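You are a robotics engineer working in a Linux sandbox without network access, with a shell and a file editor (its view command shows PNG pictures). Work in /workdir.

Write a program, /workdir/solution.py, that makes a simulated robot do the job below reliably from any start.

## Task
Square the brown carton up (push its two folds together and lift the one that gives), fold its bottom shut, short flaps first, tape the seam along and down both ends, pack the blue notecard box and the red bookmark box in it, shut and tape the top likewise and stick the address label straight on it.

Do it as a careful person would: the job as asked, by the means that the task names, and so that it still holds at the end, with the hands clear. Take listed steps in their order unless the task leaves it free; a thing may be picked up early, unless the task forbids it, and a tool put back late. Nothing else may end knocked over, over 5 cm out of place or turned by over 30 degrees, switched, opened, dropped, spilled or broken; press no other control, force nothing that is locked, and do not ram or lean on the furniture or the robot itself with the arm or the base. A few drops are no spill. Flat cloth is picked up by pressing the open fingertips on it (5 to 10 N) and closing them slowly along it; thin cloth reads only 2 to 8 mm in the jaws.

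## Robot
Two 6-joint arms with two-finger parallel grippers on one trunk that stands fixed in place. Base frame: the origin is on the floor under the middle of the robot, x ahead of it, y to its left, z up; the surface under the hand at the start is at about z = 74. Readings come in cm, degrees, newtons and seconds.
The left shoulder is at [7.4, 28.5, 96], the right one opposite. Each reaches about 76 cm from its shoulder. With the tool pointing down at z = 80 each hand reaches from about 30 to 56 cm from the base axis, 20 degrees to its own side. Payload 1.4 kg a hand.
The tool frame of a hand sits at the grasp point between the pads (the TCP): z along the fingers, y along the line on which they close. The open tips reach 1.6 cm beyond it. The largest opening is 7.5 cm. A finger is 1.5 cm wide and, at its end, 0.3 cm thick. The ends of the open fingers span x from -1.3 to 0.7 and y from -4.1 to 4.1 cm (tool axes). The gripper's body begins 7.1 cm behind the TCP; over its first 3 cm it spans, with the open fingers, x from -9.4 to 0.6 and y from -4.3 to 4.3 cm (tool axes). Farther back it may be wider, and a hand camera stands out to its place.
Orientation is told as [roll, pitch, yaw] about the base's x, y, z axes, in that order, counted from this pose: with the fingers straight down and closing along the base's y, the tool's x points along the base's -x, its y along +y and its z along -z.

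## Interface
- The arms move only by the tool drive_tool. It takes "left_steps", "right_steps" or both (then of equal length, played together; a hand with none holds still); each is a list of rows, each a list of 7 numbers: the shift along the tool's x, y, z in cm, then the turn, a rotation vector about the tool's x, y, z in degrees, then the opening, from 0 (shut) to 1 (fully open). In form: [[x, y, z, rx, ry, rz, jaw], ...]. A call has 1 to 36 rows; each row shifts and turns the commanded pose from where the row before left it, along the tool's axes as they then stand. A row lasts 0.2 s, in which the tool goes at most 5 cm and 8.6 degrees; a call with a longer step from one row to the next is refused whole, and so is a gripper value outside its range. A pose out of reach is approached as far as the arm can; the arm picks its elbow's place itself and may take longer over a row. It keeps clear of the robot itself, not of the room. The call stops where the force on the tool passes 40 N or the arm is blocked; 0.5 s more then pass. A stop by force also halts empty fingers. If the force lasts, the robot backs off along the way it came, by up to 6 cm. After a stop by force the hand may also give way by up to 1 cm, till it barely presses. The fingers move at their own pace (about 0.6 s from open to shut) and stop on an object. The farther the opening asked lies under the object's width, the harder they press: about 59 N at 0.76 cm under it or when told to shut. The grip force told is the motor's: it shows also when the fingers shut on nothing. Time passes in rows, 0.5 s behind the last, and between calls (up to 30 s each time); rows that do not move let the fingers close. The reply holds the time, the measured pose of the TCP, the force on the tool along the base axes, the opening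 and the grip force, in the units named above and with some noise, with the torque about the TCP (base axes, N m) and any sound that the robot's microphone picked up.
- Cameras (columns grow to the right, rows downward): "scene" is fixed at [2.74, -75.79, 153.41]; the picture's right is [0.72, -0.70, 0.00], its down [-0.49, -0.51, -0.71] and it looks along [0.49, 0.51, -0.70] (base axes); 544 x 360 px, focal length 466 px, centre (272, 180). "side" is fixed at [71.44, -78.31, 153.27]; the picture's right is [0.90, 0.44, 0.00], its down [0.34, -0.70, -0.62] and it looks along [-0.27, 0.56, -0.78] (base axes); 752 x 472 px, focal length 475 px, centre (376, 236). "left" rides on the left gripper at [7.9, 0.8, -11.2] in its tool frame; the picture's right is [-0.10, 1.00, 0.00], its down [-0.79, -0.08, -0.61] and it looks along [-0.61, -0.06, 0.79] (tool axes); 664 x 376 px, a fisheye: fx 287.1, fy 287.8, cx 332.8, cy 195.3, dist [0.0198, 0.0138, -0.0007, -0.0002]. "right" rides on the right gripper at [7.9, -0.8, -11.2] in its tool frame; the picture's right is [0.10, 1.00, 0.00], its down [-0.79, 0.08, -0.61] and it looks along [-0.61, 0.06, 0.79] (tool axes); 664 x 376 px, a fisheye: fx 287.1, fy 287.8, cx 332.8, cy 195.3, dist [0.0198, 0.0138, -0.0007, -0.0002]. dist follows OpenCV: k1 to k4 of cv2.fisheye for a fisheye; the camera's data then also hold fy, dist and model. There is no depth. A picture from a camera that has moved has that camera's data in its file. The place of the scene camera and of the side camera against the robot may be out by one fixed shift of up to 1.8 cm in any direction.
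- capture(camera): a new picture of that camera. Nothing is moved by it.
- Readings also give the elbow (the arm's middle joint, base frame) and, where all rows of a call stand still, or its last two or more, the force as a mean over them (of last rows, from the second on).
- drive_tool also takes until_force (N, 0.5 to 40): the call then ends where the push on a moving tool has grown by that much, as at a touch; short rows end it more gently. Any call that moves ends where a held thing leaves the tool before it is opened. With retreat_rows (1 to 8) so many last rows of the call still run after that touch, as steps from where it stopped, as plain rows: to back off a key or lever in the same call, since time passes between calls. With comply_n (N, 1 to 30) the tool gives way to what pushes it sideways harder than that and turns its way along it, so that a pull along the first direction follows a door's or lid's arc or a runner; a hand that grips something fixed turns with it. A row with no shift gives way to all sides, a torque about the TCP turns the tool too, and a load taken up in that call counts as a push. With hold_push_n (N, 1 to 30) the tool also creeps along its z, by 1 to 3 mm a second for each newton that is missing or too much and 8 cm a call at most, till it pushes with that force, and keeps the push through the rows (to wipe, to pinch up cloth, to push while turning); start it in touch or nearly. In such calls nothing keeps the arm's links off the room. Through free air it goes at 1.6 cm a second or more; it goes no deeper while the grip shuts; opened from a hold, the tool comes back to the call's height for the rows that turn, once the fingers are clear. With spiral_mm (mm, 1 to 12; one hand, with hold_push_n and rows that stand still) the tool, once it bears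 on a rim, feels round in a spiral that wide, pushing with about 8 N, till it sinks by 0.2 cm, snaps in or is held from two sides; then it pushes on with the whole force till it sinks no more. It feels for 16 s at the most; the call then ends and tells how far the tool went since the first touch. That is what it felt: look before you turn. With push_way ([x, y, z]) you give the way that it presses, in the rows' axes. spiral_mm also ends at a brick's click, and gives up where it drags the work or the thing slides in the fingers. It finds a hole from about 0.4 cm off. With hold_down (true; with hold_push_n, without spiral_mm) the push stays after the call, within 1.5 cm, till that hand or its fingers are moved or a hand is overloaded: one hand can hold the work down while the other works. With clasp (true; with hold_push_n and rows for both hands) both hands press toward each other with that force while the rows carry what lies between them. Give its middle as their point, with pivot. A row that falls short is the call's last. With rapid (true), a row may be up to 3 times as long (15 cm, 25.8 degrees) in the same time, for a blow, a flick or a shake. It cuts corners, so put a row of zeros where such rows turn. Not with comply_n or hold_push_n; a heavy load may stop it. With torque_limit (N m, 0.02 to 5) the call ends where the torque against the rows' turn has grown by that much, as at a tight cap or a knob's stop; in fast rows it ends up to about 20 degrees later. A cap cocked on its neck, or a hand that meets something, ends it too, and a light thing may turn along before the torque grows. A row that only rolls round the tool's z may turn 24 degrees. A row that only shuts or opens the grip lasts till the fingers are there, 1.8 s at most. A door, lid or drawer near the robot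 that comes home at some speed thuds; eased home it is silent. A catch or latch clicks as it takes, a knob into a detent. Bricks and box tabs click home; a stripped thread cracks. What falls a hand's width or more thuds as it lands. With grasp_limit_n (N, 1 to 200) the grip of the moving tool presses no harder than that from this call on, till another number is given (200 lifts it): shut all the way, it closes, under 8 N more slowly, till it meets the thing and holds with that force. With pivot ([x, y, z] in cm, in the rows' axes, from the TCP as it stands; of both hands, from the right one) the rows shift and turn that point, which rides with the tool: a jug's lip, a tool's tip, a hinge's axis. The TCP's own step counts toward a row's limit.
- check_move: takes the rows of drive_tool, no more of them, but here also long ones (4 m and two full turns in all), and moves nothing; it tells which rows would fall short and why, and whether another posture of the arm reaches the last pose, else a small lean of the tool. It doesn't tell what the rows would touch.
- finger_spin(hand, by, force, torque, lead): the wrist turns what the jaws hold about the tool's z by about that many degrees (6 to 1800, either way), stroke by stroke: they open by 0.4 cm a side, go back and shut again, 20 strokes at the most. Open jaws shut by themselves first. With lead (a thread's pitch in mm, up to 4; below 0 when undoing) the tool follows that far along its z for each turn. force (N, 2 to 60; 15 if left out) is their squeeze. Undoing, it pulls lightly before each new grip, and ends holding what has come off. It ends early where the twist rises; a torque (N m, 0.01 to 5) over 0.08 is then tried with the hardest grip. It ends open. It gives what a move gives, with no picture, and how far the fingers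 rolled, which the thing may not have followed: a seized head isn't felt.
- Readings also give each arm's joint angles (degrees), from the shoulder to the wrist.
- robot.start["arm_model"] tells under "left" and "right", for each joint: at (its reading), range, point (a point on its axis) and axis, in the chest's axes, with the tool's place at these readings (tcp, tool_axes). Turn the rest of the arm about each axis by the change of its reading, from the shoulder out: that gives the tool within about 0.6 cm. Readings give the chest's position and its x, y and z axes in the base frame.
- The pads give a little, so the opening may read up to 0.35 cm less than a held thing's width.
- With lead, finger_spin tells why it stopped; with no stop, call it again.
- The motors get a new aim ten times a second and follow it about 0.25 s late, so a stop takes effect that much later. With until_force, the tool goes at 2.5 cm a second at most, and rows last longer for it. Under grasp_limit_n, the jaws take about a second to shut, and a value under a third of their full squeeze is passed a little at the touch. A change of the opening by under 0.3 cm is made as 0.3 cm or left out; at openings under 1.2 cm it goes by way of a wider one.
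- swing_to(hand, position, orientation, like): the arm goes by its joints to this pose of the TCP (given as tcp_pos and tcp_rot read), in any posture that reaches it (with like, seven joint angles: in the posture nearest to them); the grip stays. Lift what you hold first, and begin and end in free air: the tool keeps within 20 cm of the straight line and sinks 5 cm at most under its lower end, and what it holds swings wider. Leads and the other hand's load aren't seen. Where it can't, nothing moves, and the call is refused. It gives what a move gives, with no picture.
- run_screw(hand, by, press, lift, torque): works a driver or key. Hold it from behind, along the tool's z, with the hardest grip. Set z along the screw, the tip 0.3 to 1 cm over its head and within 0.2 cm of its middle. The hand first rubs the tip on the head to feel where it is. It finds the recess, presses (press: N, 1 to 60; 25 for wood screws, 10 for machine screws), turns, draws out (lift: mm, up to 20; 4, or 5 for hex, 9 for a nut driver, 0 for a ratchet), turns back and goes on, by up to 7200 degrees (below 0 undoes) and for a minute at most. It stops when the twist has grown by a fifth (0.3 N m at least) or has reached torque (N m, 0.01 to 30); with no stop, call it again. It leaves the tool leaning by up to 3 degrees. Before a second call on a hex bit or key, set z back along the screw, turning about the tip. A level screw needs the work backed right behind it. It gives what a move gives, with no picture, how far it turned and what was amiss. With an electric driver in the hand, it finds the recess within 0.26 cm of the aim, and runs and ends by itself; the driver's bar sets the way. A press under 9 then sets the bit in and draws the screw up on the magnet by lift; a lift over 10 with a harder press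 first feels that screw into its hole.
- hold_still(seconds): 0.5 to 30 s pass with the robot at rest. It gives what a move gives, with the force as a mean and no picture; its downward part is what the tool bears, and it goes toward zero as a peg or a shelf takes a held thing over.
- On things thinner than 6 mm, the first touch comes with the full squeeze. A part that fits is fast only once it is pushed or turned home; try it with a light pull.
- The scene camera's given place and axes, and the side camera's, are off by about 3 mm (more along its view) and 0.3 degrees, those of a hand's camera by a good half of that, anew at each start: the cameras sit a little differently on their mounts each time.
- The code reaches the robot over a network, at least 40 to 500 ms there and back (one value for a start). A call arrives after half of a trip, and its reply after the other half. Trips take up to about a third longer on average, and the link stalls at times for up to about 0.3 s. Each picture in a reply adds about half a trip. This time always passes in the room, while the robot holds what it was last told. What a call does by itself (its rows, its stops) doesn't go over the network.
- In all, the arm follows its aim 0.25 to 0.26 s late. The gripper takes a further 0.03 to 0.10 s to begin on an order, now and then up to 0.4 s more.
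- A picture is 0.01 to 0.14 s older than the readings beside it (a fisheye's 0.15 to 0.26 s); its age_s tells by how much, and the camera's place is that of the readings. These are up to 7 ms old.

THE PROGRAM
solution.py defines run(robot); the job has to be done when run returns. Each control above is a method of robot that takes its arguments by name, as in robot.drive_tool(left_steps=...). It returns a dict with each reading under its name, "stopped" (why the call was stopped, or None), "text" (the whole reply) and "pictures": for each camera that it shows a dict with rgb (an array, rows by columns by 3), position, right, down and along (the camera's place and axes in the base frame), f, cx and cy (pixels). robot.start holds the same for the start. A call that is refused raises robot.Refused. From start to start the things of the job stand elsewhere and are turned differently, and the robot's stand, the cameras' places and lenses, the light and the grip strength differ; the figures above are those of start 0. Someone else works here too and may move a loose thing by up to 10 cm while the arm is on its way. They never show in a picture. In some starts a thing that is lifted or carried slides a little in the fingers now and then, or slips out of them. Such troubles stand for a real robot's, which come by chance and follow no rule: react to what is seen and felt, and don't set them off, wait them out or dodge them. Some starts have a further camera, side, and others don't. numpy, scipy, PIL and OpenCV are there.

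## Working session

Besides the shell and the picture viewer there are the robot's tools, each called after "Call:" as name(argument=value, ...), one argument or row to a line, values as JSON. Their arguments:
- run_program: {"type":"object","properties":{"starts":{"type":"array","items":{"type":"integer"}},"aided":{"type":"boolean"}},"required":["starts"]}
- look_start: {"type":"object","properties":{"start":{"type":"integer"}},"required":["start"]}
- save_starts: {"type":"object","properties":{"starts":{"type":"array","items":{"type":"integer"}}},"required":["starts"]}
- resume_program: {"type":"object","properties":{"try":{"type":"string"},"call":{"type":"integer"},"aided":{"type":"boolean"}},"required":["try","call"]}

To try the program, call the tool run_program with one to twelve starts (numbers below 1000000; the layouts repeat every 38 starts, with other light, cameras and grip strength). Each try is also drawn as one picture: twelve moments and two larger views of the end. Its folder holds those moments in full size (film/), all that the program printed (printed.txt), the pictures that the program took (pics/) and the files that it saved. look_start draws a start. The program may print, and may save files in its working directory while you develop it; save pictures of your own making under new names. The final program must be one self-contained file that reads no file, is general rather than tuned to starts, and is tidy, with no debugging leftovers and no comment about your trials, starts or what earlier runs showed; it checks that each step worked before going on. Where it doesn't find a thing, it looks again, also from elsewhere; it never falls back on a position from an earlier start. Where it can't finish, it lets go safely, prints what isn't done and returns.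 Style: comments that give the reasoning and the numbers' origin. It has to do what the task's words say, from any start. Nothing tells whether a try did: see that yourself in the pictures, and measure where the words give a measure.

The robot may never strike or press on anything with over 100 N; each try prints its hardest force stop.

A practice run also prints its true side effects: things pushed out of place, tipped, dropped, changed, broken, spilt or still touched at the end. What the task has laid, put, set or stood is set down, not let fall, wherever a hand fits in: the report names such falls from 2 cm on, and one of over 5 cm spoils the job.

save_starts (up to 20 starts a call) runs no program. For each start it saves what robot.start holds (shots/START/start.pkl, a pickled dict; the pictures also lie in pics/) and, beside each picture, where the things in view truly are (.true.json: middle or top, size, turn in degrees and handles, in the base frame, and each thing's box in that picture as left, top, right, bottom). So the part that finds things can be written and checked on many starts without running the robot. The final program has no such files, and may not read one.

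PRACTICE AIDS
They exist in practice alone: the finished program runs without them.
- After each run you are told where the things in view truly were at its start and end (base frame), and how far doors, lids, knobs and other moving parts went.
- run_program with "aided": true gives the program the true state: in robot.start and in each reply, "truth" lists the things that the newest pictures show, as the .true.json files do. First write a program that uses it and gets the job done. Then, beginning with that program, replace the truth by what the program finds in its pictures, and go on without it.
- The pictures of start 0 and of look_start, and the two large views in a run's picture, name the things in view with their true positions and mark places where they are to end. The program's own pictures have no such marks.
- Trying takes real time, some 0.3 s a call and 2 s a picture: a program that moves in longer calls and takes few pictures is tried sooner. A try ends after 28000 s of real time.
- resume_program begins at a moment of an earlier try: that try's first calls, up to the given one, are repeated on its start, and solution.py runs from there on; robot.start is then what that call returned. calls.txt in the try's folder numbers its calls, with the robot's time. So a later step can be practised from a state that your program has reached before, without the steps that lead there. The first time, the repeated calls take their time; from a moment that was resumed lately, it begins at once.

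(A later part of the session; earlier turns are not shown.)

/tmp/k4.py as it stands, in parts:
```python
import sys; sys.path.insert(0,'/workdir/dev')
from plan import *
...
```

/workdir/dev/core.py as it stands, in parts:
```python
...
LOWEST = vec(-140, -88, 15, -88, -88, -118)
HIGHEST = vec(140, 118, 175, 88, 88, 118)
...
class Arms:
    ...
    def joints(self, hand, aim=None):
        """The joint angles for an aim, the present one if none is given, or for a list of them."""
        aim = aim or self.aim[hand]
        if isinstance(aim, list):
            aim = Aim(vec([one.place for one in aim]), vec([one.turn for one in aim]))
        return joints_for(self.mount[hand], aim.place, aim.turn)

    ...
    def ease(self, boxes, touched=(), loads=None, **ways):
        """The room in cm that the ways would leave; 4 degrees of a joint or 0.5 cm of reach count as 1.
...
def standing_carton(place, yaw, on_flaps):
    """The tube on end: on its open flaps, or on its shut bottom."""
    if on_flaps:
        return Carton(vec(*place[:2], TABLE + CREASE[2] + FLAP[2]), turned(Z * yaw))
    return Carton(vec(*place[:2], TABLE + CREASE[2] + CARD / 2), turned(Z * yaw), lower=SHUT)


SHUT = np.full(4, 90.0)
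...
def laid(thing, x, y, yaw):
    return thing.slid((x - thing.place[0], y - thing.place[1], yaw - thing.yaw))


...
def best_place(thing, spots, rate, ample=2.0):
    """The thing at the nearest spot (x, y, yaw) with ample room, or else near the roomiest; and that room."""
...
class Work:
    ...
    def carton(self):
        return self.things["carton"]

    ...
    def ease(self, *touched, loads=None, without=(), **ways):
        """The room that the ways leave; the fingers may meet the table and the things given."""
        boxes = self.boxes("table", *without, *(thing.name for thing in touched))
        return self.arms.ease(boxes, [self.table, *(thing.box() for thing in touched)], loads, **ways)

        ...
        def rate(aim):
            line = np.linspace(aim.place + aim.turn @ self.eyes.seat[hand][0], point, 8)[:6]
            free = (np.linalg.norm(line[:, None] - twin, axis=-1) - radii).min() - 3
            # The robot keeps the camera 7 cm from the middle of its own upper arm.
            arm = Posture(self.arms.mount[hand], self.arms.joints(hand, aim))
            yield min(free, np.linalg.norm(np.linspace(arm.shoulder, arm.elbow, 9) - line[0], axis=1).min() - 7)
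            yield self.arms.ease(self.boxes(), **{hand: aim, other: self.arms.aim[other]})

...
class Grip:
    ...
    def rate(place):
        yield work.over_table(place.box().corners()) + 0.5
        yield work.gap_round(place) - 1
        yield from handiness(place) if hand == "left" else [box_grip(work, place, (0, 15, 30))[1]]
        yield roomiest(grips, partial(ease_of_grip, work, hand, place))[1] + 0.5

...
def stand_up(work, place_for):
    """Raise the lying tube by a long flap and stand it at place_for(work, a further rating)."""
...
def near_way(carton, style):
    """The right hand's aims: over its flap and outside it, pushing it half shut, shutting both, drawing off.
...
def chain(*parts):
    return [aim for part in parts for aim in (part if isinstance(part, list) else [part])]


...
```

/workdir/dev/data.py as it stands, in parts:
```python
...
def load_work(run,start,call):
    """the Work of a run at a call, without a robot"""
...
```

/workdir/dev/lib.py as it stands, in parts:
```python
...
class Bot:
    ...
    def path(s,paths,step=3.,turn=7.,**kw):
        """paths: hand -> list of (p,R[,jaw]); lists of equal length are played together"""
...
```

```bash
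cd /workdir && ./lg 102:0 | cut -c1-200 | head -40; for s in 25 32 24 10 59 48 7 13; do ./lg 102:$s | grep -v " seen " | cut -c1-200 | grep -v "^ =\|^offset\|^no side" ; done; python3 /tmp/k4.py 102 25 32 24 10 59 48 7 13; cat src/65_flaps.py
```

```text
--- 102_start0
offset [0.2 0 0]
 =0@56 =1@56 =2@92
 #152 seen [30.7 -12.9 81.2] hd86 c78 [0 0 0 0] m0.95 | [30.4 -12.9 81.5] hd84 sh77 B:-1,-1,1,1
 =3@152
 #165 seen [38.4 -25.1 80.8] hd93 c66 [0 0 0 0] m0.99 | [38.4 -25.3 80.9] hd92 sh64 B:-1,-1,1,1 T:0,1,0,0
 #183 seen [36.1 -24.1 86.2] hd131 c110 [0 0 0 0] m0.97 | [36.1 -24.2 86.1] hd130 sh69 B:-2,-1,1,-6 T:-1,1,1,-0
 =4@183
 #228 seen [35.4 -24.6 86.2] hd130 c92 [79 80 0 -9] m0.96 | [35.4 -24.6 86.1] hd131 sh87 B:82,74,-0,-6 T:-1,1,-0,1
 =5@228
Looking again: the right hand cannot reach [ 29 -30 103]
 #251 seen [34.4 -25.0 86.2] hd137 c92 [80 77 -3 24] m0.95 | [34.4 -25.1 86.1] hd138 sh87 B:82,88,-0,23 T:-1,1,0,1
Trying again: a long flap has sprung back
Looking again: the right hand cannot reach [ 29 -31 103]
 #280 seen [33.7 -25.5 86.2] hd143 c93 [83 87 -3 25] m0.96 | [33.7 -25.5 86.1] hd143 sh87 B:83,88,-0,24 T:-1,1,1,1
Trying again: a long flap has sprung back
Looking again: the right hand cannot reach [ 29 -32 103]
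 #308 seen [33.2 -26.8 86.2] hd145 c92 [84 88 -1 25] m0.96 | [33.2 -26.9 86.1] hd144 sh87 B:83,88,-0,25 T:-1,1,1,1
Trying again: a long flap has sprung back
Looking again: the right hand cannot reach [ 28 -34 103]
 #337 seen [32.6 -27.2 86.2] hd152 c93 [89 85 -1 25] m0.97 | [32.5 -27.2 86.1] hd151 sh87 B:83,88,-0,26 T:-1,1,0,1
Not done 6 folding the bottom's long flaps: a long flap has sprung back #337
> label [-5.9 -28.6 -4.6] turn64.8 tilt0 z[81.4, 81.6]
--- 102_start25
> #98 carry blue by travel -0.1 lb44-label@5:-0.1 lb44-label f@7:-0.0
> label [0.9 3.3 5.0] turn0.1 tilt0 z[83.9, 84.0]
--- 102_start32
 #116 SHORT right hand out of reach, approached as far as the arm can row 12 (row 12: the arm would meet the other arm; short by 0.5 cm and 0 degrees)
 #117 SHORT right hand out of reach, approached as far as the arm can row 1 (row 1: the arm would meet the other arm; short by 0.9 cm and 0 degrees)
 #150 STOP stopped in row 13 (left hand): the arm was blocked (hand on something outside); the commanded pose is now the measured one
 #151 STOP stopped in row 36 (left hand): the arm was blocked (hand on something outside); the commanded pose is now the measured one
 #152 STOP stopped in row 32 (left hand): the arm was blocked (hand on something outside); the commanded pose is now the measured one
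> label [0 3.5 5.0] turn1.4 tilt0 z[83.9, 84.0]
--- 102_start24
> label [0.1 3.6 5.0] turn-1.1 tilt0 z[84.0, 84.0]
--- 102_start10
Trying again: the blue notecard box has been moved
 #503 STOP stopped in row 7 (right hand): the held thing left the tool; the commanded pose is now the measured one
Trying again: stopped in row 7 (right hand): the held thing left the tool; the commanded pose is now the measured one
> label [0 3.5 5.0] turn-0.2 tilt0 z[83.9, 84.0]
--- 102_start59
Trying again: the blue notecard box has been moved
Trying again: the left hand cannot reach [51 15 86]
> label [0 3.5 5.0] turn0.6 tilt0 z[84.0, 84.0]
--- 102_start48
> #82 carry blue by travel -0.3 lb47-label@0:-0.3 lb47-red boo@8:1.4
Trying again: the blue notecard box has been moved
> label [-0.1 3.6 5.0] turn-0.9 tilt0 z[84.0, 84.0]
--- 102_start7
 #251 STOP stopped in row 16 (right hand): the held thing left the tool; the commanded pose is now the measured one
Trying again: stopped in row 16 (right hand): the held thing left the tool; the commanded pose is now the measured one
 #289 STOP stopped in row 1 (right hand): the held thing left the tool; the commanded pose is now the measured one
Trying again: stopped in row 1 (right hand): the held thing left the tool; the commanded pose is now the measured one
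> #608 carry tape by travel 0.5 rb61-carton@10:0.5 rJ5=74@16:3.6
> label [0.1 3.3 5.0] turn-0.7 tilt0 z[84.0, 84.0]
--- 102_start13
 #161 STOP stopped in row 13 (left hand): the arm was blocked (hand on something outside); the commanded pose is now the measured one
 #162 STOP stopped in row 12 (left hand): the force on the tool passed its limit at 40 N (the readings are from after the stop); the commanded pose is now the measured one
 #163 STOP stopped in row 15 (left hand): the force on the tool passed its limit at 40 N (the readings are from after the stop); the commanded pose is now the measured one
 #164 STOP stopped in row 35 (left hand): the arm was blocked (hand on something outside); the commanded pose is now the measured one
Looking again: the fingers have missed a flap
Trying again: the short flaps have not gone in
> label [0.3 3.9 5.0] turn0.1 tilt0 z[84.0, 84.0]
25 6 edge 33.7 [ 42.6 -12.7] 129 (7, -90, 72, -80) 2.0 elbow 3.5 handle 2.3 reach 4.8 -> after [ 42.6 -12.3] 129 76
25 13 edge 33.7 [ 46.4 -17.2] 130 (5, -90, 80, -45) 2.4 elbow 3.6 handle 2.7 reach 4.1 -> after [ 46.4 -17.2] 129 76
32 6 edge 33.0 [ 42.1 -18.6] 119 (7, -105, 80, 0) 0.6 elbow 0.6 handle 0.7 reach 5.3 -> after [ 42.  -18.8] 119 77
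32 13 edge 33.0 [ 45.4 -17.7] 131 (7, -90, 80, 0) 1.9 elbow 2.9 handle 4.4 reach 3.3 -> after [ 45.4 -17.6] 131 75
24 6 edge 33.0 [ 42.2 -13.9] 124 (7, -90, 80, 0) 1.3 elbow 1.3 handle 1.4 reach 6.5 -> after [ 42.2 -13.7] 125 82
24 13 edge 33.0 [ 46.6 -15.3] 129 (5, -90, 72, -80) 2.4 elbow 3.3 handle 2.4 reach 5.6 -> after [ 46.5 -15.2] 129 81
10 6 edge 29.3 [ 38.8 -11.7] 124 (7, -105, 80, -80) 1.5 elbow 1.5 handle 1.5 reach 5.4 -> after [ 41.8 -11.4] 139 80
10 13 edge 29.3 [ 43.3 -17.4] 132 (5, -105, 72, -80) 2.3 elbow 5.4 handle 5.0 reach 2.3 -> after [ 43.3 -17.4] 131 140
59 6 edge 33.0 [ 41.8 -14.5] 131 (5, -105, 72, -80) 2.6 elbow 4.3 handle 3.1 reach 5.3 -> after [ 41.9 -14. ] 130 78
59 13 edge 33.0 [ 46.2 -15.8] 132 (5, -105, 72, -80) 2.6 elbow 3.9 handle 3.0 reach 4.5 -> after [ 46.2 -15.7] 131 77
48 6 edge 30.0 [ 40.4 -12.2] 126 (7, -105, 80, -80) 2.0 elbow 2.9 handle 2.0 reach 5.1 -> after [ 43.6 -11.6] 142 73
48 13 edge 30.0 [ 43.6 -17.3] 130 (5, -105, 72, -80) 2.6 elbow 5.0 handle 4.2 reach 2.7 -> after [ 43.6 -17.3] 129 76
7 6 edge 17.7 [ 37.2 -18. ] 127 (5, -105, 72, -80) 2.6 elbow 4.2 handle 4.0 reach 3.8 -> after [ 36.7 -17.4] 125 197
7 13 edge 17.7 [ 43.1 -20.6] 131 (5, -105, 72, -80) 2.3 elbow 4.5 handle 5.2 reach 2.3 -> after [ 43.1 -20.5] 129 82
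13 6 edge 23.7 [ 36.7 -14.3] 128 (5, -105, 72, -80) 2.6 elbow 5.8 handle 3.6 reach 3.6 -> after [ 36.5 -14.1] 127 101
13 13 edge 23.7 [ 43.2 -13.5] 137 (5, -105, 72, 0) 1.9 elbow 5.3 handle 4.9 reach 1.9 -> after [ 43.3 -13.6] 137 82


# ---------------------------------------------------------------- folding the flaps

# The flaps, with the carton's length pointing to the robot's left.
SHORT, NEAR, FAR = {"left": 0, "right": 1}, 2, 3


def on_flap(carton, k, turn, angle, force=0.0, jaw=0.35, radius=5.3):
    """The flap between the open fingers, the outer one's pad pushing it over."""
    hinge, inward = carton.hinge(k)
    pad = -np.sign(inward @ turn[:, 1]) * jaw * OPENING / 2 * Y
    onwards = inward * cos(angle) - Z * sin(angle)
    point = hinge + radius * (inward * sin(angle) + Z * cos(angle)) - 0.2 * onwards
    return replace(tips_at(point - turn @ pad, turn, jaw, force * onwards), contact=TIP + pad)


# Ways to hold a hand at a short flap: its tilt along the crease and, for reach, its lean inwards.
AT_SHORTS = [(25, 0), (10, 0), (40, 0), (25, 10), (25, 20), (10, 20), (40, 20), (25, 30)]


def short_turn(carton, hand, style, angle=0):
    """The jaws close across the flap. Deep in the carton the fingers lean, to keep off its rim."""
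    inward = carton.hinge(SHORT[hand])[1]
    lean = turned(cross(inward, Z) * np.interp(angle, (0, 100), (style[1], 20)))
    return lean @ pointing(heading(inward) + (90 if hand == "left" else -90), style[0])


def on_short(carton, hand, style, angle, force=0.0):
    # Half folded, the flap lies across the jaws, and would wedge between them unless they are wide.
    jaw = np.interp(angle, (8, 35, 70, 100), (0.35, 0.55, 0.55, 0.35))
    return on_flap(carton, SHORT[hand], short_turn(carton, hand, style, angle), angle, force, jaw)


def over_short(carton, hand, style, radius=5.2, jaw=0):
    """Astride the flap. Pinched, it bends out nearly into line with the fingers."""
    (hinge, inward), angle = carton.hinge(SHORT[hand]), carton.upper[SHORT[hand]] if jaw else -0.8 * style[1]
    return tips_at(hinge + radius * (inward * sin(angle) + Z * cos(angle)), short_turn(carton, hand, style), jaw)


def short_style(work, hand, found, goal):
    """The best way for that hand to take its short flap and fold it at the goal, and the room left."""
    def rate(style):
        way = [on_short(goal, hand, style, angle) for angle in (0, 45, 90, 137)]
        way.append(way[0].shifted(4 * Z))
        taking = [over_short(replace(found, upper=np.zeros(4)), hand, style, radius, 0.7) for radius in (9, 5)]
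        return min(work.ease(replace(goal, upper=SHUT), **{hand: way}),
                   work.ease(replace(found, upper=SHUT), **{hand: taking}) + 1)

    return roomiest(AT_SHORTS, rate)


def take_shorts(work, goal, styles):
    """Pinch both short flaps, and by them slide the carton to the goal and make it square."""
    arms, found = work.arms, work.carton

    def pinching(pose, *how):
        return {hand: over_short(pose, hand, styles[hand], *how) for hand in HANDS}

    work.travel(**pinching(found, 9, 0.7))
    arms.move(step=1.5, **pinching(found, 5.2, 0.7))
    # Leaning fingers would tip the light carton, unless the upright ones already hold it.
    for hand in sorted(HANDS, key=lambda hand: styles[hand][1]):
        arms.move(**{hand: pinching(found)[hand]})
        check(0.05 < arms.grip(hand, 0) < 1, "the fingers have missed a flap")
    # The creases pull the tube back against the soft hands, by a sixth of the way that it has come.
    way = together([pinching(replace(pose, corner=corner)) for pose, corner
                    in zip(sliding(found, goal), np.linspace(found.corner, 90 - (found.corner - 90) / 6, 7))])
    arms.move(step=1, turn=3, **{hand: [aim.shifted(0.3 * Z) for aim in aims] + aims[-1:] for hand, aims in way.items()})
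    trailing = np.mean([arms.measured(hand).tip - arms.aim[hand].tip for hand in HANDS], axis=0)
    work.note(replace(found, place=goal.place + trailing * (1, 1, 0), turn=goal.turn, corner=90))


def fold_short(work, hand, style):
    """Fold that hand's short flap, while the other hand pinches another flap and takes up the push.

    A flap springs back by 55 degrees, so it has to be folded as far as it goes, to 137. It gives at
    about 5.5 N. The soft arm trails a stiffer flap, and the finger would then slide down to the
    crease, so the force is corrected every 20 degrees.
    """
    arms, carton, other, k = work.arms, work.carton, other_than(hand), SHORT[hand]
    pinch, held, (hinge, inward) = arms.aim[other], arms.measured(other).tip, carton.hinge(k)

    def push(*way, twist=0):
        turn = turned(Z * twist) @ pinch.turn
        arms.move(step=1, **{hand: list(way), other: [tips_at(pinch.tip, turn, 0, -aim.force * (1, 1, 0)) for aim in way]})

    def fold(start, twist, force=5.5):
        for angle in (angle for angle in range(20, 141, 20) if angle > start + 5):
            push(*(on_short(carton, hand, style, angle - before, force) for before in (12, 0)), twist=twist)
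            tool, moved = arms.measured(hand), (arms.measured(other).tip - held) * (1, 1, 0)
            out = tool.place + tool.turn @ arms.aim[hand].contact - hinge - moved
            felt = np.degrees(np.arctan2(out @ inward, out[2]))
            if felt < angle - 35:
                break
            force += 0.08 * (angle - felt) + 1.5 * (angle == 120)
        return felt

    if not arms.aim[hand].jaw:
        # Pinching jaws open under load, lest the tube spring out of square and block the flap.
        push(replace(arms.aim[hand], force=5.5 * inward))
    reached = fold(carton.upper[k], 0)
    # In a tube 3 degrees out of square, the flap's corner lands on a wall. Twisting the other hand shears it.
    for twist in (4, -4):
        if reached < 120:
            push(on_short(carton, hand, style, min(reached, 65), 2))
            reached = fold(min(reached, 65), twist)
    work.note(replace(carton, upper=np.where(np.arange(4) == k, max(reached - 55, carton.upper[k]), carton.upper)))
    push(*(on_short(carton, hand, style, min(reached, angle)) for angle in (120, 90, 60)),
         over_short(replace(carton, upper=np.zeros(4)), hand, style, 9, 0.35))
    arms.grip(other, 0.6)
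    arms.move(**{other: arms.aim[other].backed(5)})
    check(reached > 120, "a short flap does not go in")


def at_long_end(carton, hand, hold, angle, jaw=0):
    """A long flap, at that angle, between the fingers at the hand's own end of it."""
    (k, tilt, roll), away = hold, carton.yaw + 180 * (hand == "left")
    hinge, inward = carton.hinge(k)
    swing = turned(cross(Z, inward) * angle)
    return tips_at(hinge - 7.8 * level(away) + swing @ (4.8 * Z), swing @ pointing(away, tilt, roll), jaw)


def hold_by_long(work, hand, passing):
    """Hold the carton by a long flap, clear of the other hand's way."""
    carton = work.carton

    def taking(hold):
        on = at_long_end(carton, hand, hold, carton.upper[hold[0]], 0.7)
        return [on.backed(3).shifted(2 * Z), on]

    off, on = taking(choose("hold the carton", product((FAR, NEAR), (15, 35, 65, 55, 75), (0, 180)), lambda hold: min(
        work.ease(replace(carton, upper=SHUT), **{hand: aim, other_than(hand): passing}) for aim in taking(hold))))
    work.travel(**{hand: off, other_than(hand): passing[0]})
    work.arms.move(step=1.5, **{hand: on})
    check(0.05 < work.arms.grip(hand, 0) < 1, "the fingers have missed a flap")


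def fold_shorts(work, goal):
    """Fold the short flaps in, unless they are. The first one then keeps the tube square for the second."""
    if work.carton.upper[:2].max() < 20:
        styles = {hand: short_style(work, hand, work.carton, replace(goal, corner=90))[0] for hand in HANDS}
        take_shorts(work, goal, styles)
        fold_short(work, "left", styles["left"])
    for hand in HANDS:
        carton, resting = work.carton, work.carton.upper[SHORT[hand]]
        if resting < 65:
            style = short_style(work, hand, carton, carton)[0]
            way = [on_short(carton, hand, style, angle) for angle in (resting - 10, 70, 137)]
            hold_by_long(work, other_than(hand), [way[0].shifted(5 * Z), *way])
            work.arms.move(step=1.5, **{hand: way[0]})
            fold_short(work, hand, style)


# Ways to hold the hands at the long flaps, each coming along the creases from its own end. The left
# one pinches its flap; the right one only pushes, so besides its tilt it may slant against the creases.
AT_LONGS = {"left": [(FAR, tilt, 0) for tilt in (65, 55, 75)],
            "right": list(product((-10, -20, -28), (35, 45, 25)))}
HALF_SHUT = 50
# Where the flaps come to rest once all four have been folded.
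AJAR = vec(86, 86, 45, 45)


def long_turn(carton, style):
    return pointing(carton.yaw + style[0], style[1])


def top_of(carton):
    """The middle of the seam when the upper flaps are shut."""
    return carton.place + (CREASE[2] + CARD / 2) * Z


def bending_far(carton, style, angle, jaw=0):
    """The far flap pinched at its left end and turned about its crease.

    The crease takes 50 N cm. With 9 N downwards along a line 5.5 cm inside it, the hand gives
    that moment, and the carton neither slides nor tips.
    """
    aim, (hinge, inward) = at_long_end(carton, "left", style, angle, jaw), carton.hinge(FAR)
    line = hinge + 7.8 * level(carton.yaw) + min(5.5, angle / 3) * inward
    return replace(aim, force=-9 * Z * (jaw == 0), contact=(line - aim.place) @ aim.turn)


def far_way(carton, style):
    """The left hand's aims: off its flap and astride it, bending it, drawing off."""
    d, angles = level(carton.yaw), np.linspace(carton.upper[FAR], HALF_SHUT, 7)
    on, last = bending_far(carton, style, angles[0], 0.7), bending_far(carton, style, HALF_SHUT, 0.3)
    bending = [bending_far(carton, style, angle) for angle in angles]
    return [on.shifted(3 * d + 3 * Z), on], bending, [last, last.shifted(5 * d)]


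def on_both_shorts(carton):
    """Fully open, the fingers just span the gap between the two short flaps."""
    on = tips_at(top_of(carton) + 1.5 * level(carton.yaw + 90) - 0.9 * Z, pointing(carton.yaw - 90, 25), 1, -2 * Z)
    return [on.backed(10), on.backed(3), on]


def on_both_longs(carton, style, along, angle, force):
    """One finger on each long flap, so that their sideways pushes cancel."""
    gap = (WIDTH - 2 * 5.4 * sin(angle) + CARD * cos(angle) + 1.5 * abs(sin(style[0]))) / abs(cos(style[0]))
    point = top_of(carton) + along * level(carton.yaw) + 5.4 * cos(angle) * Z
    return tips_at(point, long_turn(carton, style), min(1, gap / OPENING), -force * Z)


def shutting(carton, style, along):
    return [on_both_longs(carton, style, along, angle, 14) for angle in (HALF_SHUT, 60, 70, 80, 90)]


def near_way(carton, style):
    """The right hand's aims: over its flap and outside it, pushing it half shut, shutting both, drawing off.

    While one finger pushes, the hand is rolled so that the other passes over the far flap's edge.
    """
    d = level(carton.yaw)
    steps = ((-20, 0, 10, 18), (-20, 0, 6.5, 18), (0, 2, 6, 18), (10, 6, 6, 18), (20, 8, 6, 18), (35, 8.5, 5.8, 18),
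             (HALF_SHUT, 8.5, 5.5, 12))
    way = [on_flap(carton, NEAR, turned(-roll * d) @ long_turn(carton, style), angle, force, 1, radius).shifted(2 * d)
           for angle, force, radius, roll in steps]
    leaving = [on_both_longs(carton, style, 2, angle, 0) for angle in (90, 60, 40)]
    return way[:2], way[2:], shutting(carton, style, 2 + 3 * sin(style[0])), leaving + [leaving[-1].shifted(5 * Z)]


def chain(*parts):
    return [aim for part in parts for aim in (part if isinstance(part, list) else [part])]


def long_style(work, carton, hand):
    way = far_way if hand == "left" else near_way
    return roomiest(AT_LONGS[hand], lambda style: work.ease(replace(carton, upper=SHUT), **{hand: chain(*way(carton, style))}))


def fold_longs(work):
    """Fold the long flaps down once; they then stay about half shut.

    The short flaps stand some 10 degrees proud, and a long flap would wedge on their edges. So
    they are held down until the far flap lies on them.
    """
    arms, carton = work.arms, work.carton
    left, right = (long_style(work, carton, hand)[0] for hand in HANDS)
    (taking, bending, leaving), (over, pushing, pressing, rising) = far_way(carton, left), near_way(carton, right)
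    holding = on_both_shorts(carton)
    work.travel(left=taking[0], right=holding[0])
    arms.move(step=1.5, left=taking[1])
    check(0.05 < arms.grip("left", 0) < 1, "the fingers have missed a flap")
    arms.move(step=1.5, right=holding)
    arms.move(step=1, turn=3, left=bending)
    arms.move(right=[holding[0], *over])
    # The left hand takes up the right one's push, or the carton would slide and tip.
    for aim in pushing:
        arms.move(step=1, right=aim, left=replace(bending[-1], force=bending[-1].force - aim.force * (1, 1, 0)))
    arms.move(step=1, right=replace(pressing[0], force=-10 * Z), left=replace(bending[-1], force=np.zeros(3)))
    for hand, way in (("left", leaving), ("right", pressing)):
        for aim in way:
            arms.move(step=1, **{hand: aim})
    arms.move(step=1, right=rising)
```

```bash
cd /workdir && cat > /tmp/c1.py <<'E'
import sys; sys.path.insert(0,'/workdir/dev'); sys.path.insert(0,'/tmp')
from plan import *
from k4 import steps
import core
run,s,call=int(sys.argv[1]),sys.argv[2],int(sys.argv[3])
w=load_work(run,s,call); print(w.edge, w.carton.place, w.carton.yaw)
spots=eval(sys.argv[4])
def spy(what,thing,sp,rate):
    print('edge gap reach both shL shR lgL lgR hold clL clR pass pinch')
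    for x,y,yaw in spots:
        p=laid(thing,x,y,yaw); print(x,y,yaw,' '.join(f'{r:5.1f}' for r in rate(p)))
    p,room=best_place(thing,sp,rate); print(p.place,p.yaw,room,' '.join(f'{r:5.1f}' for r in rate(p))); return p
core.choose_place=spy
try: stand_up(w,partial(closing_place,on_flaps=True))
except Exception as e: print(repr(e))
E
python3 /tmp/c1.py 102 12 120 'product((45,46,47),(-20,-17,-14,-11),(124,130))'; grep -n "#1[5-9][0-9]" runs/102_start0/log.txt | head -20 | cut -c1-200
```

```text
34.00000000000004 [47.86 -7.82 81.18] 92.21932938167194
edge gap reach both shL shR lgL lgR hold clL clR pass pinch
45 -20 124  -0.2  17.8   4.6   7.7   0.6   4.0   7.3  -5.7   1.2   5.2   7.2   7.7   3.2
45 -20 130  -1.0  17.4   0.7   7.2  -5.3   3.1   7.3  -6.8   1.7   4.5   6.1   7.9   4.9
45 -17 124  -0.2  17.7   5.2   7.9   3.3   4.2   7.3  -4.8   0.4   5.2   5.7   7.6   6.6
45 -17 130  -1.0  17.3   4.4   7.5   2.5   3.4   7.3  -6.5   1.5   4.5   7.5   7.9   7.9
45 -14 124  -0.2  16.1   5.8   8.0   4.2   4.2   7.3   1.3  -0.8   5.2   7.0   7.6   9.8
45 -14 130  -1.0  17.1   5.1   7.7   4.2   3.6   7.3  -6.0   1.4   4.5   4.5   7.8  10.9
45 -11 124  -0.2  14.2   6.5   8.0   4.2   4.2   6.9   2.3  -1.5   5.2   4.4   7.5  12.0
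45 -11 130  -1.0  15.3   5.8   7.8   4.2   3.6   7.2  -5.0   0.5   4.5   7.0   7.6  12.0
46 -20 124   1.8  17.0   4.7   7.6  -5.3   3.6   7.3  -6.2   1.0   3.6   6.8   7.5  10.5
46 -20 130   1.0  16.6  -5.3   7.1  -5.3   2.6   7.3  -7.4   1.7   5.2   6.2   7.8   3.9
46 -17 124   1.8  16.9   5.3   7.8   2.3   3.9   7.3  -5.3   0.1   3.6   5.6   7.5   5.2
46 -17 130   1.0  16.5   2.9   7.4   2.7   2.9   7.3  -7.2   1.5   5.2   7.3   7.7   6.9
46 -14 124   1.8  15.3   5.9   7.9   4.2   4.0   7.3   0.8  -1.2   3.6   6.9   7.4   8.4
46 -14 130   1.0  16.3   5.2   7.6   4.1   3.0   7.3  -6.6   1.1   5.2   4.2   7.6   9.8
46 -11 124   1.8  13.4   6.6   7.9   4.2   4.0   7.2   1.8  -1.9   3.6   4.1   7.3  11.2
46 -11 130   1.0  14.5   5.8   7.6   4.2   3.0   7.3  -5.6   0.4   5.2   6.8   7.5  12.0
47 -20 124   3.8  16.2   4.4   7.5  -5.3   3.1   7.3  -6.8   0.8   3.9   6.4   7.4   9.0
47 -20 130   3.0  15.8  -5.3   7.0  -5.3   2.9   7.3  -8.1   1.5   3.9   6.3   7.6   2.7
47 -17 124   3.8  16.0   5.4   7.7   3.2   3.4   7.3  -5.8  -0.1   3.9   5.4   7.3   3.7
47 -17 130   3.0  15.6   1.4   7.3   1.7   2.3   7.3  -7.9   1.4   3.9   7.0   7.6   5.8
47 -14 124   3.8  14.6   6.0   7.8   4.2   3.5   7.3  -4.7  -1.4   3.9   6.6   7.2   6.8
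47 -14 130   3.0  15.5   4.4   7.4   4.0   2.4   7.3  -7.3   0.9   3.9   3.9   7.5   8.7
47 -11 124   3.8  12.6   6.7   7.8   4.2   3.4   7.3   1.2  -1.6   3.9   3.9   7.2   9.7
47 -11 130   3.0  13.7   5.9   7.5   4.2   2.2   7.3  -6.4   0.2   3.9   6.6   7.4  11.3
[ 44.  -18.   86.2] 117.99999999999999 -1.0466948601479302  -1.0  18.4   5.5   8.1   4.0   4.2   7.3   2.2  -1.5   5.4   6.7   7.6   4.3
AttributeError("'Fake' object has no attribute 'drive_tool'")
5:   #152 seen [30.7 -12.9 81.2] hd86 c78 [0 0 0 0] m0.95 | [30.4 -12.9 81.5] hd84 sh77 B:-1,-1,1,1 T:0,-0,0,0
7:   #165 seen [38.4 -25.1 80.8] hd93 c66 [0 0 0 0] m0.99 | [38.4 -25.3 80.9] hd92 sh64 B:-1,-1,1,1 T:0,1,0,0
8:   #183 seen [36.1 -24.1 86.2] hd131 c110 [0 0 0 0] m0.97 | [36.1 -24.2 86.1] hd130 sh69 B:-2,-1,1,-6 T:-1,1,1,-0
```

```bash
cd /workdir && ./lg 102:13 | cut -c1-200 | sed -n 1,24p;  ./lg 102:32 | cut -c1-200 | sed -n 1,18p; cat dev/tr.py; sed -n '/def states/,/^def [a-z]*(.*/p' dev/harness.py | head -30
```

```text
--- 102_start13
offset [0.3 0.4 0]
 =0@56 =1@56 =2@92
 #161 STOP stopped in row 13 (left hand): the arm was blocked (hand on something outside); the commanded pose is now the measured one
 #162 STOP stopped in row 12 (left hand): the force on the tool passed its limit at 40 N (the readings are from after the stop); the commanded pose is now the measured one
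 #163 STOP stopped in row 15 (left hand): the force on the tool passed its limit at 40 N (the readings are from after the stop); the commanded pose is now the measured one
 #164 STOP stopped in row 35 (left hand): the arm was blocked (hand on something outside); the commanded pose is now the measured one
 #179 seen [37.6 -21.3 74.7] hd76 c4 [0 0 0 0] m1.00 | [37.7 -21.4 74.6] hd76 sh2
 #263 seen [34.2 -12.7 81.2] hd88 c76 [0 0 0 0] m0.98 | [34.1 -12.7 81.5] hd87 sh78
 =3@263
 #280 seen [38.9 -14.6 86.2] hd128 c109 [0 0 0 0] m0.99 | [38.9 -14.8 86.1] hd128 sh70 B:0,-0,0,-8 T:-0,-0,1,0
 =4@280
 #324 seen [37.7 -14.8 86.2] hd129 c93 [83 96 -1 -9] m0.99 | [37.8 -14.8 86.1] hd129 sh87 B:78,79,-1,-6 T:-0,-0,0,1
 =5@324
 #355 seen [36.7 -14.3 86.2] hd128 c93 [82 89 45 45] m0.96 | [36.7 -14.3 86.1] hd127 sh87 B:89,89,47,46 T:-0,-0,1,1
 =6@355
 #447 seen [36.5 -14.1 86.2] hd127 c93 [90 90 90 90] m0.99 | [36.6 -14.4 86.1] hd128 sh87 T:-0,-0,1,0
 =7@456
 #469 seen [38.3 -14.3 86.2] hd98 c93 [90 90 90 90] m0.97 | [38.4 -14.2 86.1] hd98 sh87 T:-0,-0,1,0
 #485 seen [34.1 -15.1 81.2] hd98 c94 [90 90 90 90] m0.97 | [34.2 -15.3 81.6] hd98 sh87 T:-0,-0,1,1
 =8@485
 #500 seen [36.8 -16.2 81.2] hd81 c94 [90 90 90 90] m0.95 | [36.8 -16.5 81.6] hd81 sh87 T:-0,-0,1,1
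 #517 seen [36.2 -4.1 79.0] hd100 c88 [0 0 0 0] m0.99 | [36.2 -4.2 79.0] hd100 sh87 T:-0,0,-6,1
 =9@517 =10@540 =11@562
--- 102_start32
no side camera
offset [-0.5 -0.2 0]
 =0@55 =1@71 =2@87
 #116 SHORT right hand out of reach, approached as far as the arm can row 12 (row 12: the arm would meet the other arm; short by 0.5 cm and 0 degrees)
 #117 SHORT right hand out of reach, approached as far as the arm can row 1 (row 1: the arm would meet the other arm; short by 0.9 cm and 0 degrees)
 #150 STOP stopped in row 13 (left hand): the arm was blocked (hand on something outside); the commanded pose is now the measured one
 #151 STOP stopped in row 36 (left hand): the arm was blocked (hand on something outside); the commanded pose is now the measured one
 #152 STOP stopped in row 32 (left hand): the arm was blocked (hand on something outside); the commanded pose is now the measured one
 #166 seen [37.8 -17.4 81.3] hd63 c84 [0 0 0 0] m0.99 | [37.4 -17.3 81.6] hd64 sh84 B:1,-0,0,-0 T:3,-0,0,-1
 =3@166
 #183 seen [43.8 -19.3 86.2] hd123 c97 [0 0 0 0] m0.99 | [43.4 -19.4 86.1] hd124 sh81 B:1,-0,0,-2 T:3,-0,1,-0
 =4@183
 #227 seen [43.4 -19.4 86.2] hd123 c92 [80 97 -2 -1] m0.99 | [43.4 -19.3 86.1] hd123 sh88 B:79,80,-1,0 T:2,-0,0,1
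 =5@227
 #257 seen [42.1 -18.6 86.2] hd119 c90 [84 86 35 46] m0.95 | [41.8 -18.6 86.1] hd119 sh89 B:88,88,47,46 T:2,-0,1,0
 =6@257
 #326 seen [42.0 -18.8 86.2] hd119 c92 [90 90 90 90] m1.00 | [41.9 -18.6 86.1] hd119 sh88 T:2,-0,1,1
"""tr RUN START a b [hands]: true carton and the hands' errors and forces, call by call"""
import sys; sys.path.insert(0,'/workdir/dev')
from data import *
import core,types
a=sys.argv[1:]; G=dict(vars(core)); exec(open('/workdir/dev/harness.py').read(),G); X=G['states'](int(a[0]),a[1])
hands=[h for h in HANDS if len(a)<5 or h[0] in a[4]]
for n in range(int(a[2]),int(a[3])+1):
    if n not in X: continue
    _,r,T,off,stt=X[n]; A=Arms(Fake(0)); A.__dict__.update(G['thaw'](stt)[1]); A.reply=r
    G['S']=types.SimpleNamespace(n=n,r=r,T=T,off=off); G['ARMS']=A; G['st']('',hands)
def states(run,start='*'):
    o={}
    with open(glob.glob(f'/workdir/runs/{run:03d}_start{start}')[0]+'/states.pkl','rb') as f:
        while True:
            try: x=pickle.load(f); o[x[0]]=x
            except EOFError: return o
def begin(robot,run=None,call=None,start='*'):
```

```bash
cd /workdir && cat > /tmp/c2.py <<'E'
import sys; sys.path.insert(0,'/workdir/dev'); sys.path.insert(0,'/tmp')
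from plan import *
def show(w,c,styles):
    print(c.place[:2].round(1),round(c.yaw))
    for st in styles:
        way=chain(*near_way(c,st)); q=w.arms.joints('right',way); s=np.minimum(q-LOWEST,HIGHEST-q); i,j=np.unravel_index(s.argmin(),s.shape)
        print('  ',st,f'ease {w.ease(replace(c,upper=SHUT),right=way):.1f} slack {s.min():.1f} pose {i} J{j}={q[i,j]:.0f} minJ2 {q[:,2].min():.0f}@{q[:,2].argmin()}', s.min(axis=0).round())
S=list(product((-10,-20,-28,-36),(15,25,35,45,55)))
w=load_work(102,'12',120); show(w,standing_carton((46,-14),130,True),S)
w=load_work(102,'0',228); show(w,w.carton,S)
E
python3 /tmp/c2.py; python3 /tmp/c1.py 102 0 165 'product((36,38,41),(-25,-22,-19),(124,130))'
```

```text
[ 46. -14.] 130
   (-10, 15) ease -10.8 slack -23.2 pose 15 J3=111 minJ2 25@15 [117.  70.  10. -23.  66.  16.]
   (-10, 25) ease -12.9 slack -31.5 pose 15 J3=120 minJ2 14@15 [121.  63.  -1. -32.  55.   9.]
   (-10, 35) ease -13.8 slack -35.0 pose 15 J3=123 minJ2 14@15 [125.  61.  -1. -35.  46.  -1.]
   (-10, 45) ease -15.0 slack -39.9 pose 15 J3=128 minJ2 14@15 [129.  59.  -1. -40.  38. -12.]
   (-10, 55) ease -16.7 slack -46.7 pose 15 J3=135 minJ2 14@7 [132.  50.  -1. -47.  31. -27.]
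   (-20, 15) ease -9.5 slack -17.9 pose 15 J3=106 minJ2 31@15 [117.  73.  16. -18.  65.  26.]
   (-20, 25) ease -9.5 slack -18.2 pose 15 J3=106 minJ2 33@15 [121.  73.  18. -18.  54.  19.]
   (-20, 35) ease -9.9 slack -19.8 pose 15 J3=108 minJ2 33@15 [125.  72.  18. -20.  44.  10.]
   (-20, 45) ease -10.8 slack -23.3 pose 15 J3=111 minJ2 33@15 [129.  70.  18. -23.  35.  -2.]
   (-20, 55) ease -12.5 slack -29.9 pose 15 J3=118 minJ2 30@15 [133.  66.  15. -30.  26. -17.]
   (-28, 15) ease -8.5 slack -14.1 pose 15 J3=102 minJ2 35@15 [117.  75.  20. -14.  65.  34.]
   (-28, 25) ease -7.6 slack -10.5 pose 15 J3=99 minJ2 42@15 [121.  78.  27. -11.  53.  27.]
   (-28, 35) ease -7.1 slack -8.6 pose 15 J3=97 minJ2 47@15 [125.  80.  32.  -9.  42.  19.]
   (-28, 45) ease -7.1 slack -8.2 pose 15 J3=96 minJ2 51@15 [129.  80.  36.  -8.  33.   8.]
   (-28, 55) ease -7.6 slack -10.2 pose 15 J3=98 minJ2 53@15 [133.  77.  38. -10.  23.  -7.]
   (-36, 15) ease -7.7 slack -10.7 pose 15 J3=99 minJ2 38@15 [117.  77.  23. -11.  65.  41.]
   (-36, 25) ease -6.0 slack -4.1 pose 15 J3=92 minJ2 48@15 [121.  82.  33.  -4.  53.  36.]
   (-36, 35) ease 0.2 slack 0.8 pose 15 J3=87 minJ2 56@15 [125.  85.  41.   1.  42.  29.]
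   (-36, 45) ease 1.1 slack 4.4 pose 15 J3=84 minJ2 63@15 [129.  85.  48.   4.  31.  20.]
   (-36, 55) ease 0.9 slack 3.6 pose 0 J3=84 minJ2 68@15 [132.  84.  53.   4.  21.   6.]
[ 35.4 -24.6] 130
   (-10, 15) ease -8.0 slack -12.1 pose 0 J5=-130 minJ2 86@15 [128.  72.  60.  -6.  62. -12.]
   (-10, 25) ease -10.8 slack -23.4 pose 0 J5=-141 minJ2 82@15 [127.  80.  65. -11.  54. -23.]
   (-10, 35) ease -13.6 slack -34.5 pose 0 J5=-153 minJ2 78@15 [122.  88.  63. -18.  48. -35.]
   (-10, 45) ease -16.3 slack -45.2 pose 0 J5=-163 minJ2 75@15 [119.  92.  60. -27.  43. -45.]
   (-10, 55) ease -18.8 slack -55.2 pose 0 J5=-173 minJ2 72@15 [117.  84.  57. -35.  40. -55.]
   (-20, 15) ease -5.8 slack -3.3 pose 0 J5=-121 minJ2 87@15 [128.  72.  60.  -3.  61.  -3.]
   (-20, 25) ease -8.8 slack -15.1 pose 0 J5=-133 minJ2 85@15 [125.  79.  64.  -7.  52. -15.]
   (-20, 35) ease -11.8 slack -27.4 pose 0 J5=-145 minJ2 83@15 [119.  87.  67. -15.  44. -27.]
   (-20, 45) ease -14.9 slack -39.7 pose 0 J5=-158 minJ2 81@15 [115.  95.  66. -24.  38. -40.]
   (-20, 55) ease -17.9 slack -51.6 pose 0 J5=-170 minJ2 79@15 [113.  89.  64. -33.  35. -52.]
   (-28, 15) ease -5.2 slack -0.8 pose 15 J3=89 minJ2 87@15 [128.  72.  60.  -1.  60.   4.]
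   (-28, 25) ease -7.0 slack -8.1 pose 0 J5=-126 minJ2 87@15 [123.  78.  62.  -4.  51.  -8.]
   (-28, 35) ease -10.3 slack -21.1 pose 0 J5=-139 minJ2 87@15 [117.  85.  65. -13.  42. -21.]
   (-28, 45) ease -13.7 slack -34.7 pose 0 J5=-153 minJ2 86@15 [112.  93.  68. -22.  35. -35.]
   (-28, 55) ease -17.0 slack -48.2 pose 0 J5=-166 minJ2 86@15 [110.  93.  71. -32.  31. -48.]
   (-36, 15) ease 0.4 slack 1.4 pose 15 J3=87 minJ2 88@15 [128.  72.  59.   1.  59.  11.]
   (-36, 25) ease -5.4 slack -1.6 pose 0 J3=90 minJ2 90@15 [121.  77.  61.  -2.  49.  -1.]
   (-36, 35) ease -8.6 slack -14.3 pose 0 J5=-132 minJ2 91@15 [115.  84.  63. -10.  40. -14.]
   (-36, 45) ease -12.2 slack -29.0 pose 0 J5=-147 minJ2 92@15 [110.  91.  65. -19.  32. -29.]
   (-36, 55) ease -16.1 slack -44.3 pose 0 J5=-162 minJ2 92@15 [106.  98.  66. -29.  26. -44.]
23.666666666666686 [ 38.67 -24.    81.22] 90.0
edge gap reach both shL shR lgL lgR hold clL clR pass pinch
36 -25 124   2.5  11.8   2.2   6.7  -5.3   4.2   7.3  -4.6   2.0   6.6   5.0   2.0   5.2
36 -25 130   1.6  12.4   1.4   6.3  -5.3   4.2   5.0  -6.6   1.2   5.2   3.7   1.8   5.2
36 -22 124   2.5  10.1   2.2   7.1   3.9   4.2   7.3   1.1   2.0   6.7   6.5   1.5   5.2
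36 -22 130   1.6  10.5   0.3   6.7   3.3   4.2   5.0  -4.7   1.0   5.3   5.6   1.3   5.2
36 -19 124   2.5   8.5   2.2   7.5   3.9   4.2   7.3   1.8   1.9   6.7   5.0   1.1   5.2
36 -19 130   1.6   8.5   0.3   7.2   3.8   4.2   5.0   0.9   1.0   5.3   7.6   0.8   5.2
38 -25 124   6.5  10.2   3.1   6.9  -5.3   4.2   7.3  -4.8   2.0   6.9   5.2   1.8   5.2
38 -25 130   5.6  10.9   1.0   6.5  -5.3   4.2   6.7  -6.2   2.1   5.6   3.7   1.9   5.2
38 -22 124   6.5   8.5   3.5   7.3   2.2   4.2   7.3   0.8   1.8   6.9   6.6   1.6   5.2
38 -22 130   5.6   8.9   2.6   6.9   1.8   4.2   6.7  -5.0   2.1   5.9   5.6   1.4   5.2
38 -19 124   6.5   6.8   3.9   7.7   3.9   4.2   7.3   1.5   1.6   6.9   5.0   1.1   5.2
38 -19 130   5.6   7.0   2.5   7.3   2.2   4.2   6.7   0.5   2.1   6.2   7.7   0.9   5.2
41 -25 124  12.5   7.8   3.4   7.2  -5.3   4.2   7.3  -5.4   1.6   7.4   5.4   1.1   5.2
41 -25 130  11.6   8.6  -5.3   6.7  -5.3   3.8   7.3  -6.2   2.1   6.2   3.5   1.5   5.2
41 -22 124  12.5   6.0   3.8   7.5   0.5   4.2   7.3  -4.8   1.5   7.4   6.8   0.8   5.2
41 -22 130  11.6   6.6   3.2   7.1  -5.3   4.2   7.3  -5.7   2.1   6.4   5.5   1.3   5.2
41 -19 124  12.5   4.3   4.3   7.8   3.4   4.2   7.3   0.9   1.3   7.4   4.8   0.6   5.2
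41 -19 130  11.6   4.7   3.8   7.4   3.6   4.2   7.3  -5.2   2.1   6.8   7.8   0.9   5.2
[ 35.67 -23.    86.2 ] 117.99999999999999 1.3841284822272322   3.0   9.9   3.4   7.2   2.3   4.2   7.3   1.7   1.4   6.9   4.6   1.9   5.2
AttributeError("'Fake' object has no attribute 'drive_tool'")
```

```bash
cd /workdir && python3 dev/tr.py 102 13 156 166 | cut -c1-260; python3 dev/tr.py 102 32 146 156 | cut -c1-260; sed -n '/^def st(/,/^def [a-z]*(.*/p' dev/harness.py
```

```text
#156  c[39.6 -23.1 74.6] hd83 dz0.02 th0 sh2 B:0,-0,0,0 T:0,-0,0,0 L e[0.0 -0.1 -0.1] F[0.1 -0.0 0.3] w0.0 R e[0.2 0.0 0.2] F[0.2 0.0 -1.2] w0.0
#157  c[39.6 -23.1 74.6] hd83 dz0.02 th0 sh2 B:0,-0,0,0 T:0,-0,0,0 L e[0.0 -0.1 -0.1] F[0.1 -0.0 0.3] w0.0 R e[0.2 0.0 0.2] F[0.2 0.0 -1.2] w0.0
#158  c[39.6 -23.1 74.6] hd83 dz0.02 th0 sh2 B:0,-0,0,0 T:0,-0,0,0 L e[0.1 -0.2 -0.1] F[-0.2 0.9 1.0] w0.0 R e[0.2 0.0 0.2] F[0.2 0.0 -1.2] w0.0
#159  c[39.6 -23.1 74.6] hd83 dz0.02 th0 sh2 B:0,-0,0,0 T:0,-0,0,0 L e[0.1 -0.2 -0.1] F[-0.2 1.0 1.0] w0.0 R e[-0.1 0.2 0.4] F[-0.0 0.3 -1.3] w1.0
#160  c[39.6 -23.1 74.6] hd83 dz0.02 th0 sh2 B:0,-0,0,0 T:0,-0,0,0 L e[-0.1 -0.0 2.7] F[2.6 -7.3 -12.6] w0.0 R e[0.1 -0.2 0.2] F[-0.1 0.7 -3.1] w1.0
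#161  c[39.1 -22.5 74.6] hd81 dz0.02 th0 sh2 B:0,-0,0,0 T:0,-0,0,0 L e[-0.4 2.2 2.5] F[2.1 -26.1 -18.9] w0.0 R e[-0.9 -0.7 0.1] F[2.8 13.9 -3.7] w1.0
#162  c[38.4 -22.0 74.6] hd79 dz0.02 th0 sh2 B:0,-0,0,0 T:0,-0,0,0 L e[-0.6 1.6 2.8] F[4.7 -17.4 -20.3] w0.0 R e[-4.3 -14.9 -14.5] F[19.6 13.7 33.6] w1.0
#163  c[37.7 -21.4 74.6] hd76 dz0.02 th0 sh2 B:0,-0,-0,0 T:0,-0,-0,0 L e[-0.7 0.7 3.1] F[4.3 -17.9 -18.9] w0.0 R e[-4.9 -13.2 -12.1] F[19.9 15.8 22.5] w1.0
#164  c[37.7 -21.4 74.6] hd76 dz0.02 th0 sh2 B:0,-0,0,0 T:0,-0,-0,0 L e[-1.0 0.1 3.6] F[3.8 -19.2 -17.5] w0.0 R e[0.5 1.4 0.3] F[-0.9 1.2 -4.0] w1.0
#165  c[37.7 -21.4 74.6] hd76 dz0.02 th0 sh2 B:0,-0,0,0 T:0,-0,-0,0 L e[-1.0 -1.3 1.1] F[1.8 1.6 -1.9] w0.0 R e[-0.3 -0.9 -2.2] F[0.1 -0.3 0.4] w1.0
#166  c[37.7 -21.4 74.6] hd76 dz0.02 th0 sh2 B:0,-0,0,0 T:0,-0,-0,0 L e[1.4 0.2 -2.0] F[-2.3 1.8 20.4] w0.0 R e[-0.3 -0.8 -2.2] F[0.2 -0.3 0.4] w1.0
#146  c[45.2 -26.0 74.7] hd109 dz0.02 th0 sh2 B:1,-0,-1,0 T:0,-0,-0,0 L e[0.1 -0.0 -0.3] F[-0.3 0.2 1.1] w0.0 R e[0.3 0.2 -0.0] F[-0.6 -0.5 0.9] w0.0
#147  c[45.2 -26.0 74.7] hd109 dz0.02 th0 sh2 B:1,-0,-1,0 T:0,-0,-0,0 L e[0.2 -0.2 0.3] F[0.1 -0.3 -0.7] w0.0 R e[0.2 0.2 -0.0] F[-0.6 -0.5 0.9] w0.0
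#148  c[45.2 -26.0 74.7] hd109 dz0.02 th0 sh2 B:1,-0,-1,0 T:0,-0,-0,0 L e[0.2 -0.2 0.4] F[0.1 -0.2 -0.7] w0.0 R e[-0.0 0.0 0.0] F[0.2 -0.0 -0.2] w1.0
#149  c[45.2 -26.0 74.7] hd109 dz0.02 th0 sh2 B:1,-0,-1,0 T:0,-0,-0,0 L e[-0.1 -0.1 2.8] F[2.8 -7.1 -12.6] w0.0 R e[-0.0 -0.3 0.2] F[0.9 1.3 -3.9] w1.0
#150  c[45.2 -25.9 74.7] hd109 dz0.02 th0 sh2 B:1,-0,-1,0 T:0,-0,-0,0 L e[0.1 2.1 2.7] F[1.1 -25.1 -18.3] w0.0 R e[-0.8 -1.2 0.1] F[6.2 15.8 -6.9] w1.0
#151  c[46.1 -26.6 75.7] hd107 dz0.09 th1 sh2 B:1,-0,-1,0 T:-0,-0,1,0 L e[-0.1 0.9 3.9] F[4.4 -15.9 -19.1] w0.0 R e[2.2 -16.3 -3.0] F[10.5 30.2 -10.1] w1.0
#152  c[46.7 -22.3 78.0] hd101 dz0.19 th0 sh98 B:1,-0,0,-0 T:2,-0,0,-1 L e[0.2 1.0 3.6] F[3.6 -18.1 -18.6] w0.0 R e[-1.3 1.3 -0.2] F[1.1 -0.6 -4.0] w1.0
#153  c[46.7 -22.2 78.0] hd101 dz0.19 th0 sh99 B:1,-0,0,-0 T:3,-0,0,-1 L e[-0.4 -0.6 1.0] F[1.1 -0.4 -2.6] w0.0 R e[-0.5 0.2 -0.3] F[0.6 0.3 -6.0] w1.0
#154  c[46.7 -22.2 78.0] hd101 dz0.19 th0 sh99 B:1,-0,0,-0 T:3,-0,0,-1 L e[0.5 0.1 -1.8] F[-0.8 1.0 19.2] w0.0 R e[-0.5 0.2 -0.3] F[0.3 -0.2 -5.7] w1.0
#155  c[46.7 -22.2 78.0] hd101 dz0.19 th0 sh99 B:1,-0,0,-0 T:3,-0,0,-1 L e[-0.0 -0.1 -0.1] F[0.0 0.2 1.1] w0.0 R e[-0.4 0.2 -0.3] F[0.3 -0.1 -5.7] w1.0
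#156  c[46.9 -22.4 77.8] hd101 dz0.18 th0 sh111 B:1,-0,0,-0 T:3,-0,0,-1 L e[0.0 -0.0 -0.1] F[-0.0 0.2 1.1] w0.0 R e[-0.1 0.1 -0.2] F[-0.3 -0.7 1.0] w1.0
def st(tag='',hands=HANDS,carton=True):
    o=f'#{S.n} {tag}'
    if carton and 'brown carton right wall' in S.T and 'brown carton left wall' in S.T and 'brown carton back wall' in S.T:
        c,d,n,u=tframe(); g=lambda n:f"{S.T.get('brown carton '+n,{}).get('now',np.nan):.0f}"
        o+=f" c{f1(c)} hd{heading(d):.0f} dz{d[2]:.2f} th{np.degrees(np.arctan2(-u[2],u@np.cross(d,Z))):.0f} sh{g('left wall')} B:"+','.join(g(w+' bottom flap') for w in('left','right','front','back'))+' T:'+','.join(g(w+' top flap') for w in('left','right','front','back'))
    for h in([hands] if isinstance(hands,str) else hands):
        m=ARMS.measured(h)
        o+=f" {h[0].upper()} e{f1(m.tip-ARMS.aim[h].tip)} F{f1(push(h))} w{S.r[h+'_grip_width']:.1f}"
    print(o)
def bel():
```

```bash
cd /workdir && cat dev/gaps.py; python3 dev/gaps.py 102 13 159 162 | cut -c1-250;  python3 dev/gaps.py 102 32 148 151 | cut -c1-250; grep -n "FEEDER\b" -A3 src/30_shapes.py | head -30
```

```text
"""gaps RUN START hand calls...: force reading and the nearest things at the measured pose and at the aim"""
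import sys; sys.path.insert(0,'/workdir/dev')
from data import *
run,s,h=int(sys.argv[1]),sys.argv[2],{'l':'left','r':'right'}[sys.argv[3]]
for n in map(int,sys.argv[4:]):
    w=load_work(run,s,n); a=w.arms; o=[]
    for m in(a.measured(h),a.aim[h]):
        q=a.joints(h,m); c,r=a.balls(h,q); B=[*((k,t.box()) for k,t in w.things.items()),('table',w.table),('trunk',TRUNK[0]),('mast',TRUNK[1])]
        G=sorted((((g:=(b.distance(c)-r)[2:]).min()),k[:7],g.argmin()+2) for k,b in B); o.append(' '.join(f'{k}/b{i}:{g:.1f}' for g,k,i in G[:4]))
    m=a.measured(h); print(n,'tip',m.tip.round(1),'z',m.turn[:,2],'F',a.reply[h+'_wrist_force'],'q',a.joints(h,m).round(),'\n    ',o[0],'| aim',o[1])
274:FEEDER = brick("label feeder", None, (12, 11.8, 7.5))
275-# The leaflet leans back on a stand; its white lower margin is what is looked for.
276-LEAFLET_FOOT = brick("leaflet", "white", (1.5, 42, 1.5))
277-ROLL = vec(3.75, 0.85, 0)Traceback (most recent call last):
  File "/workdir/dev/gaps.py", line 4, in <module>
    run,s,h=int(sys.argv[1]),sys.argv[2],{'l':'left','r':'right'}[sys.argv[3]]
                                         ~~~~~~~~~~~~~~~~~~~~~~~~^^^^^^^^^^^^^
KeyError: '159'
Traceback (most recent call last):
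  File "/workdir/dev/gaps.py", line 4, in <module>
    run,s,h=int(sys.argv[1]),sys.argv[2],{'l':'left','r':'right'}[sys.argv[3]]
                                         ~~~~~~~~~~~~~~~~~~~~~~~~^^^^^^^^^^^^^
KeyError: '148'
```

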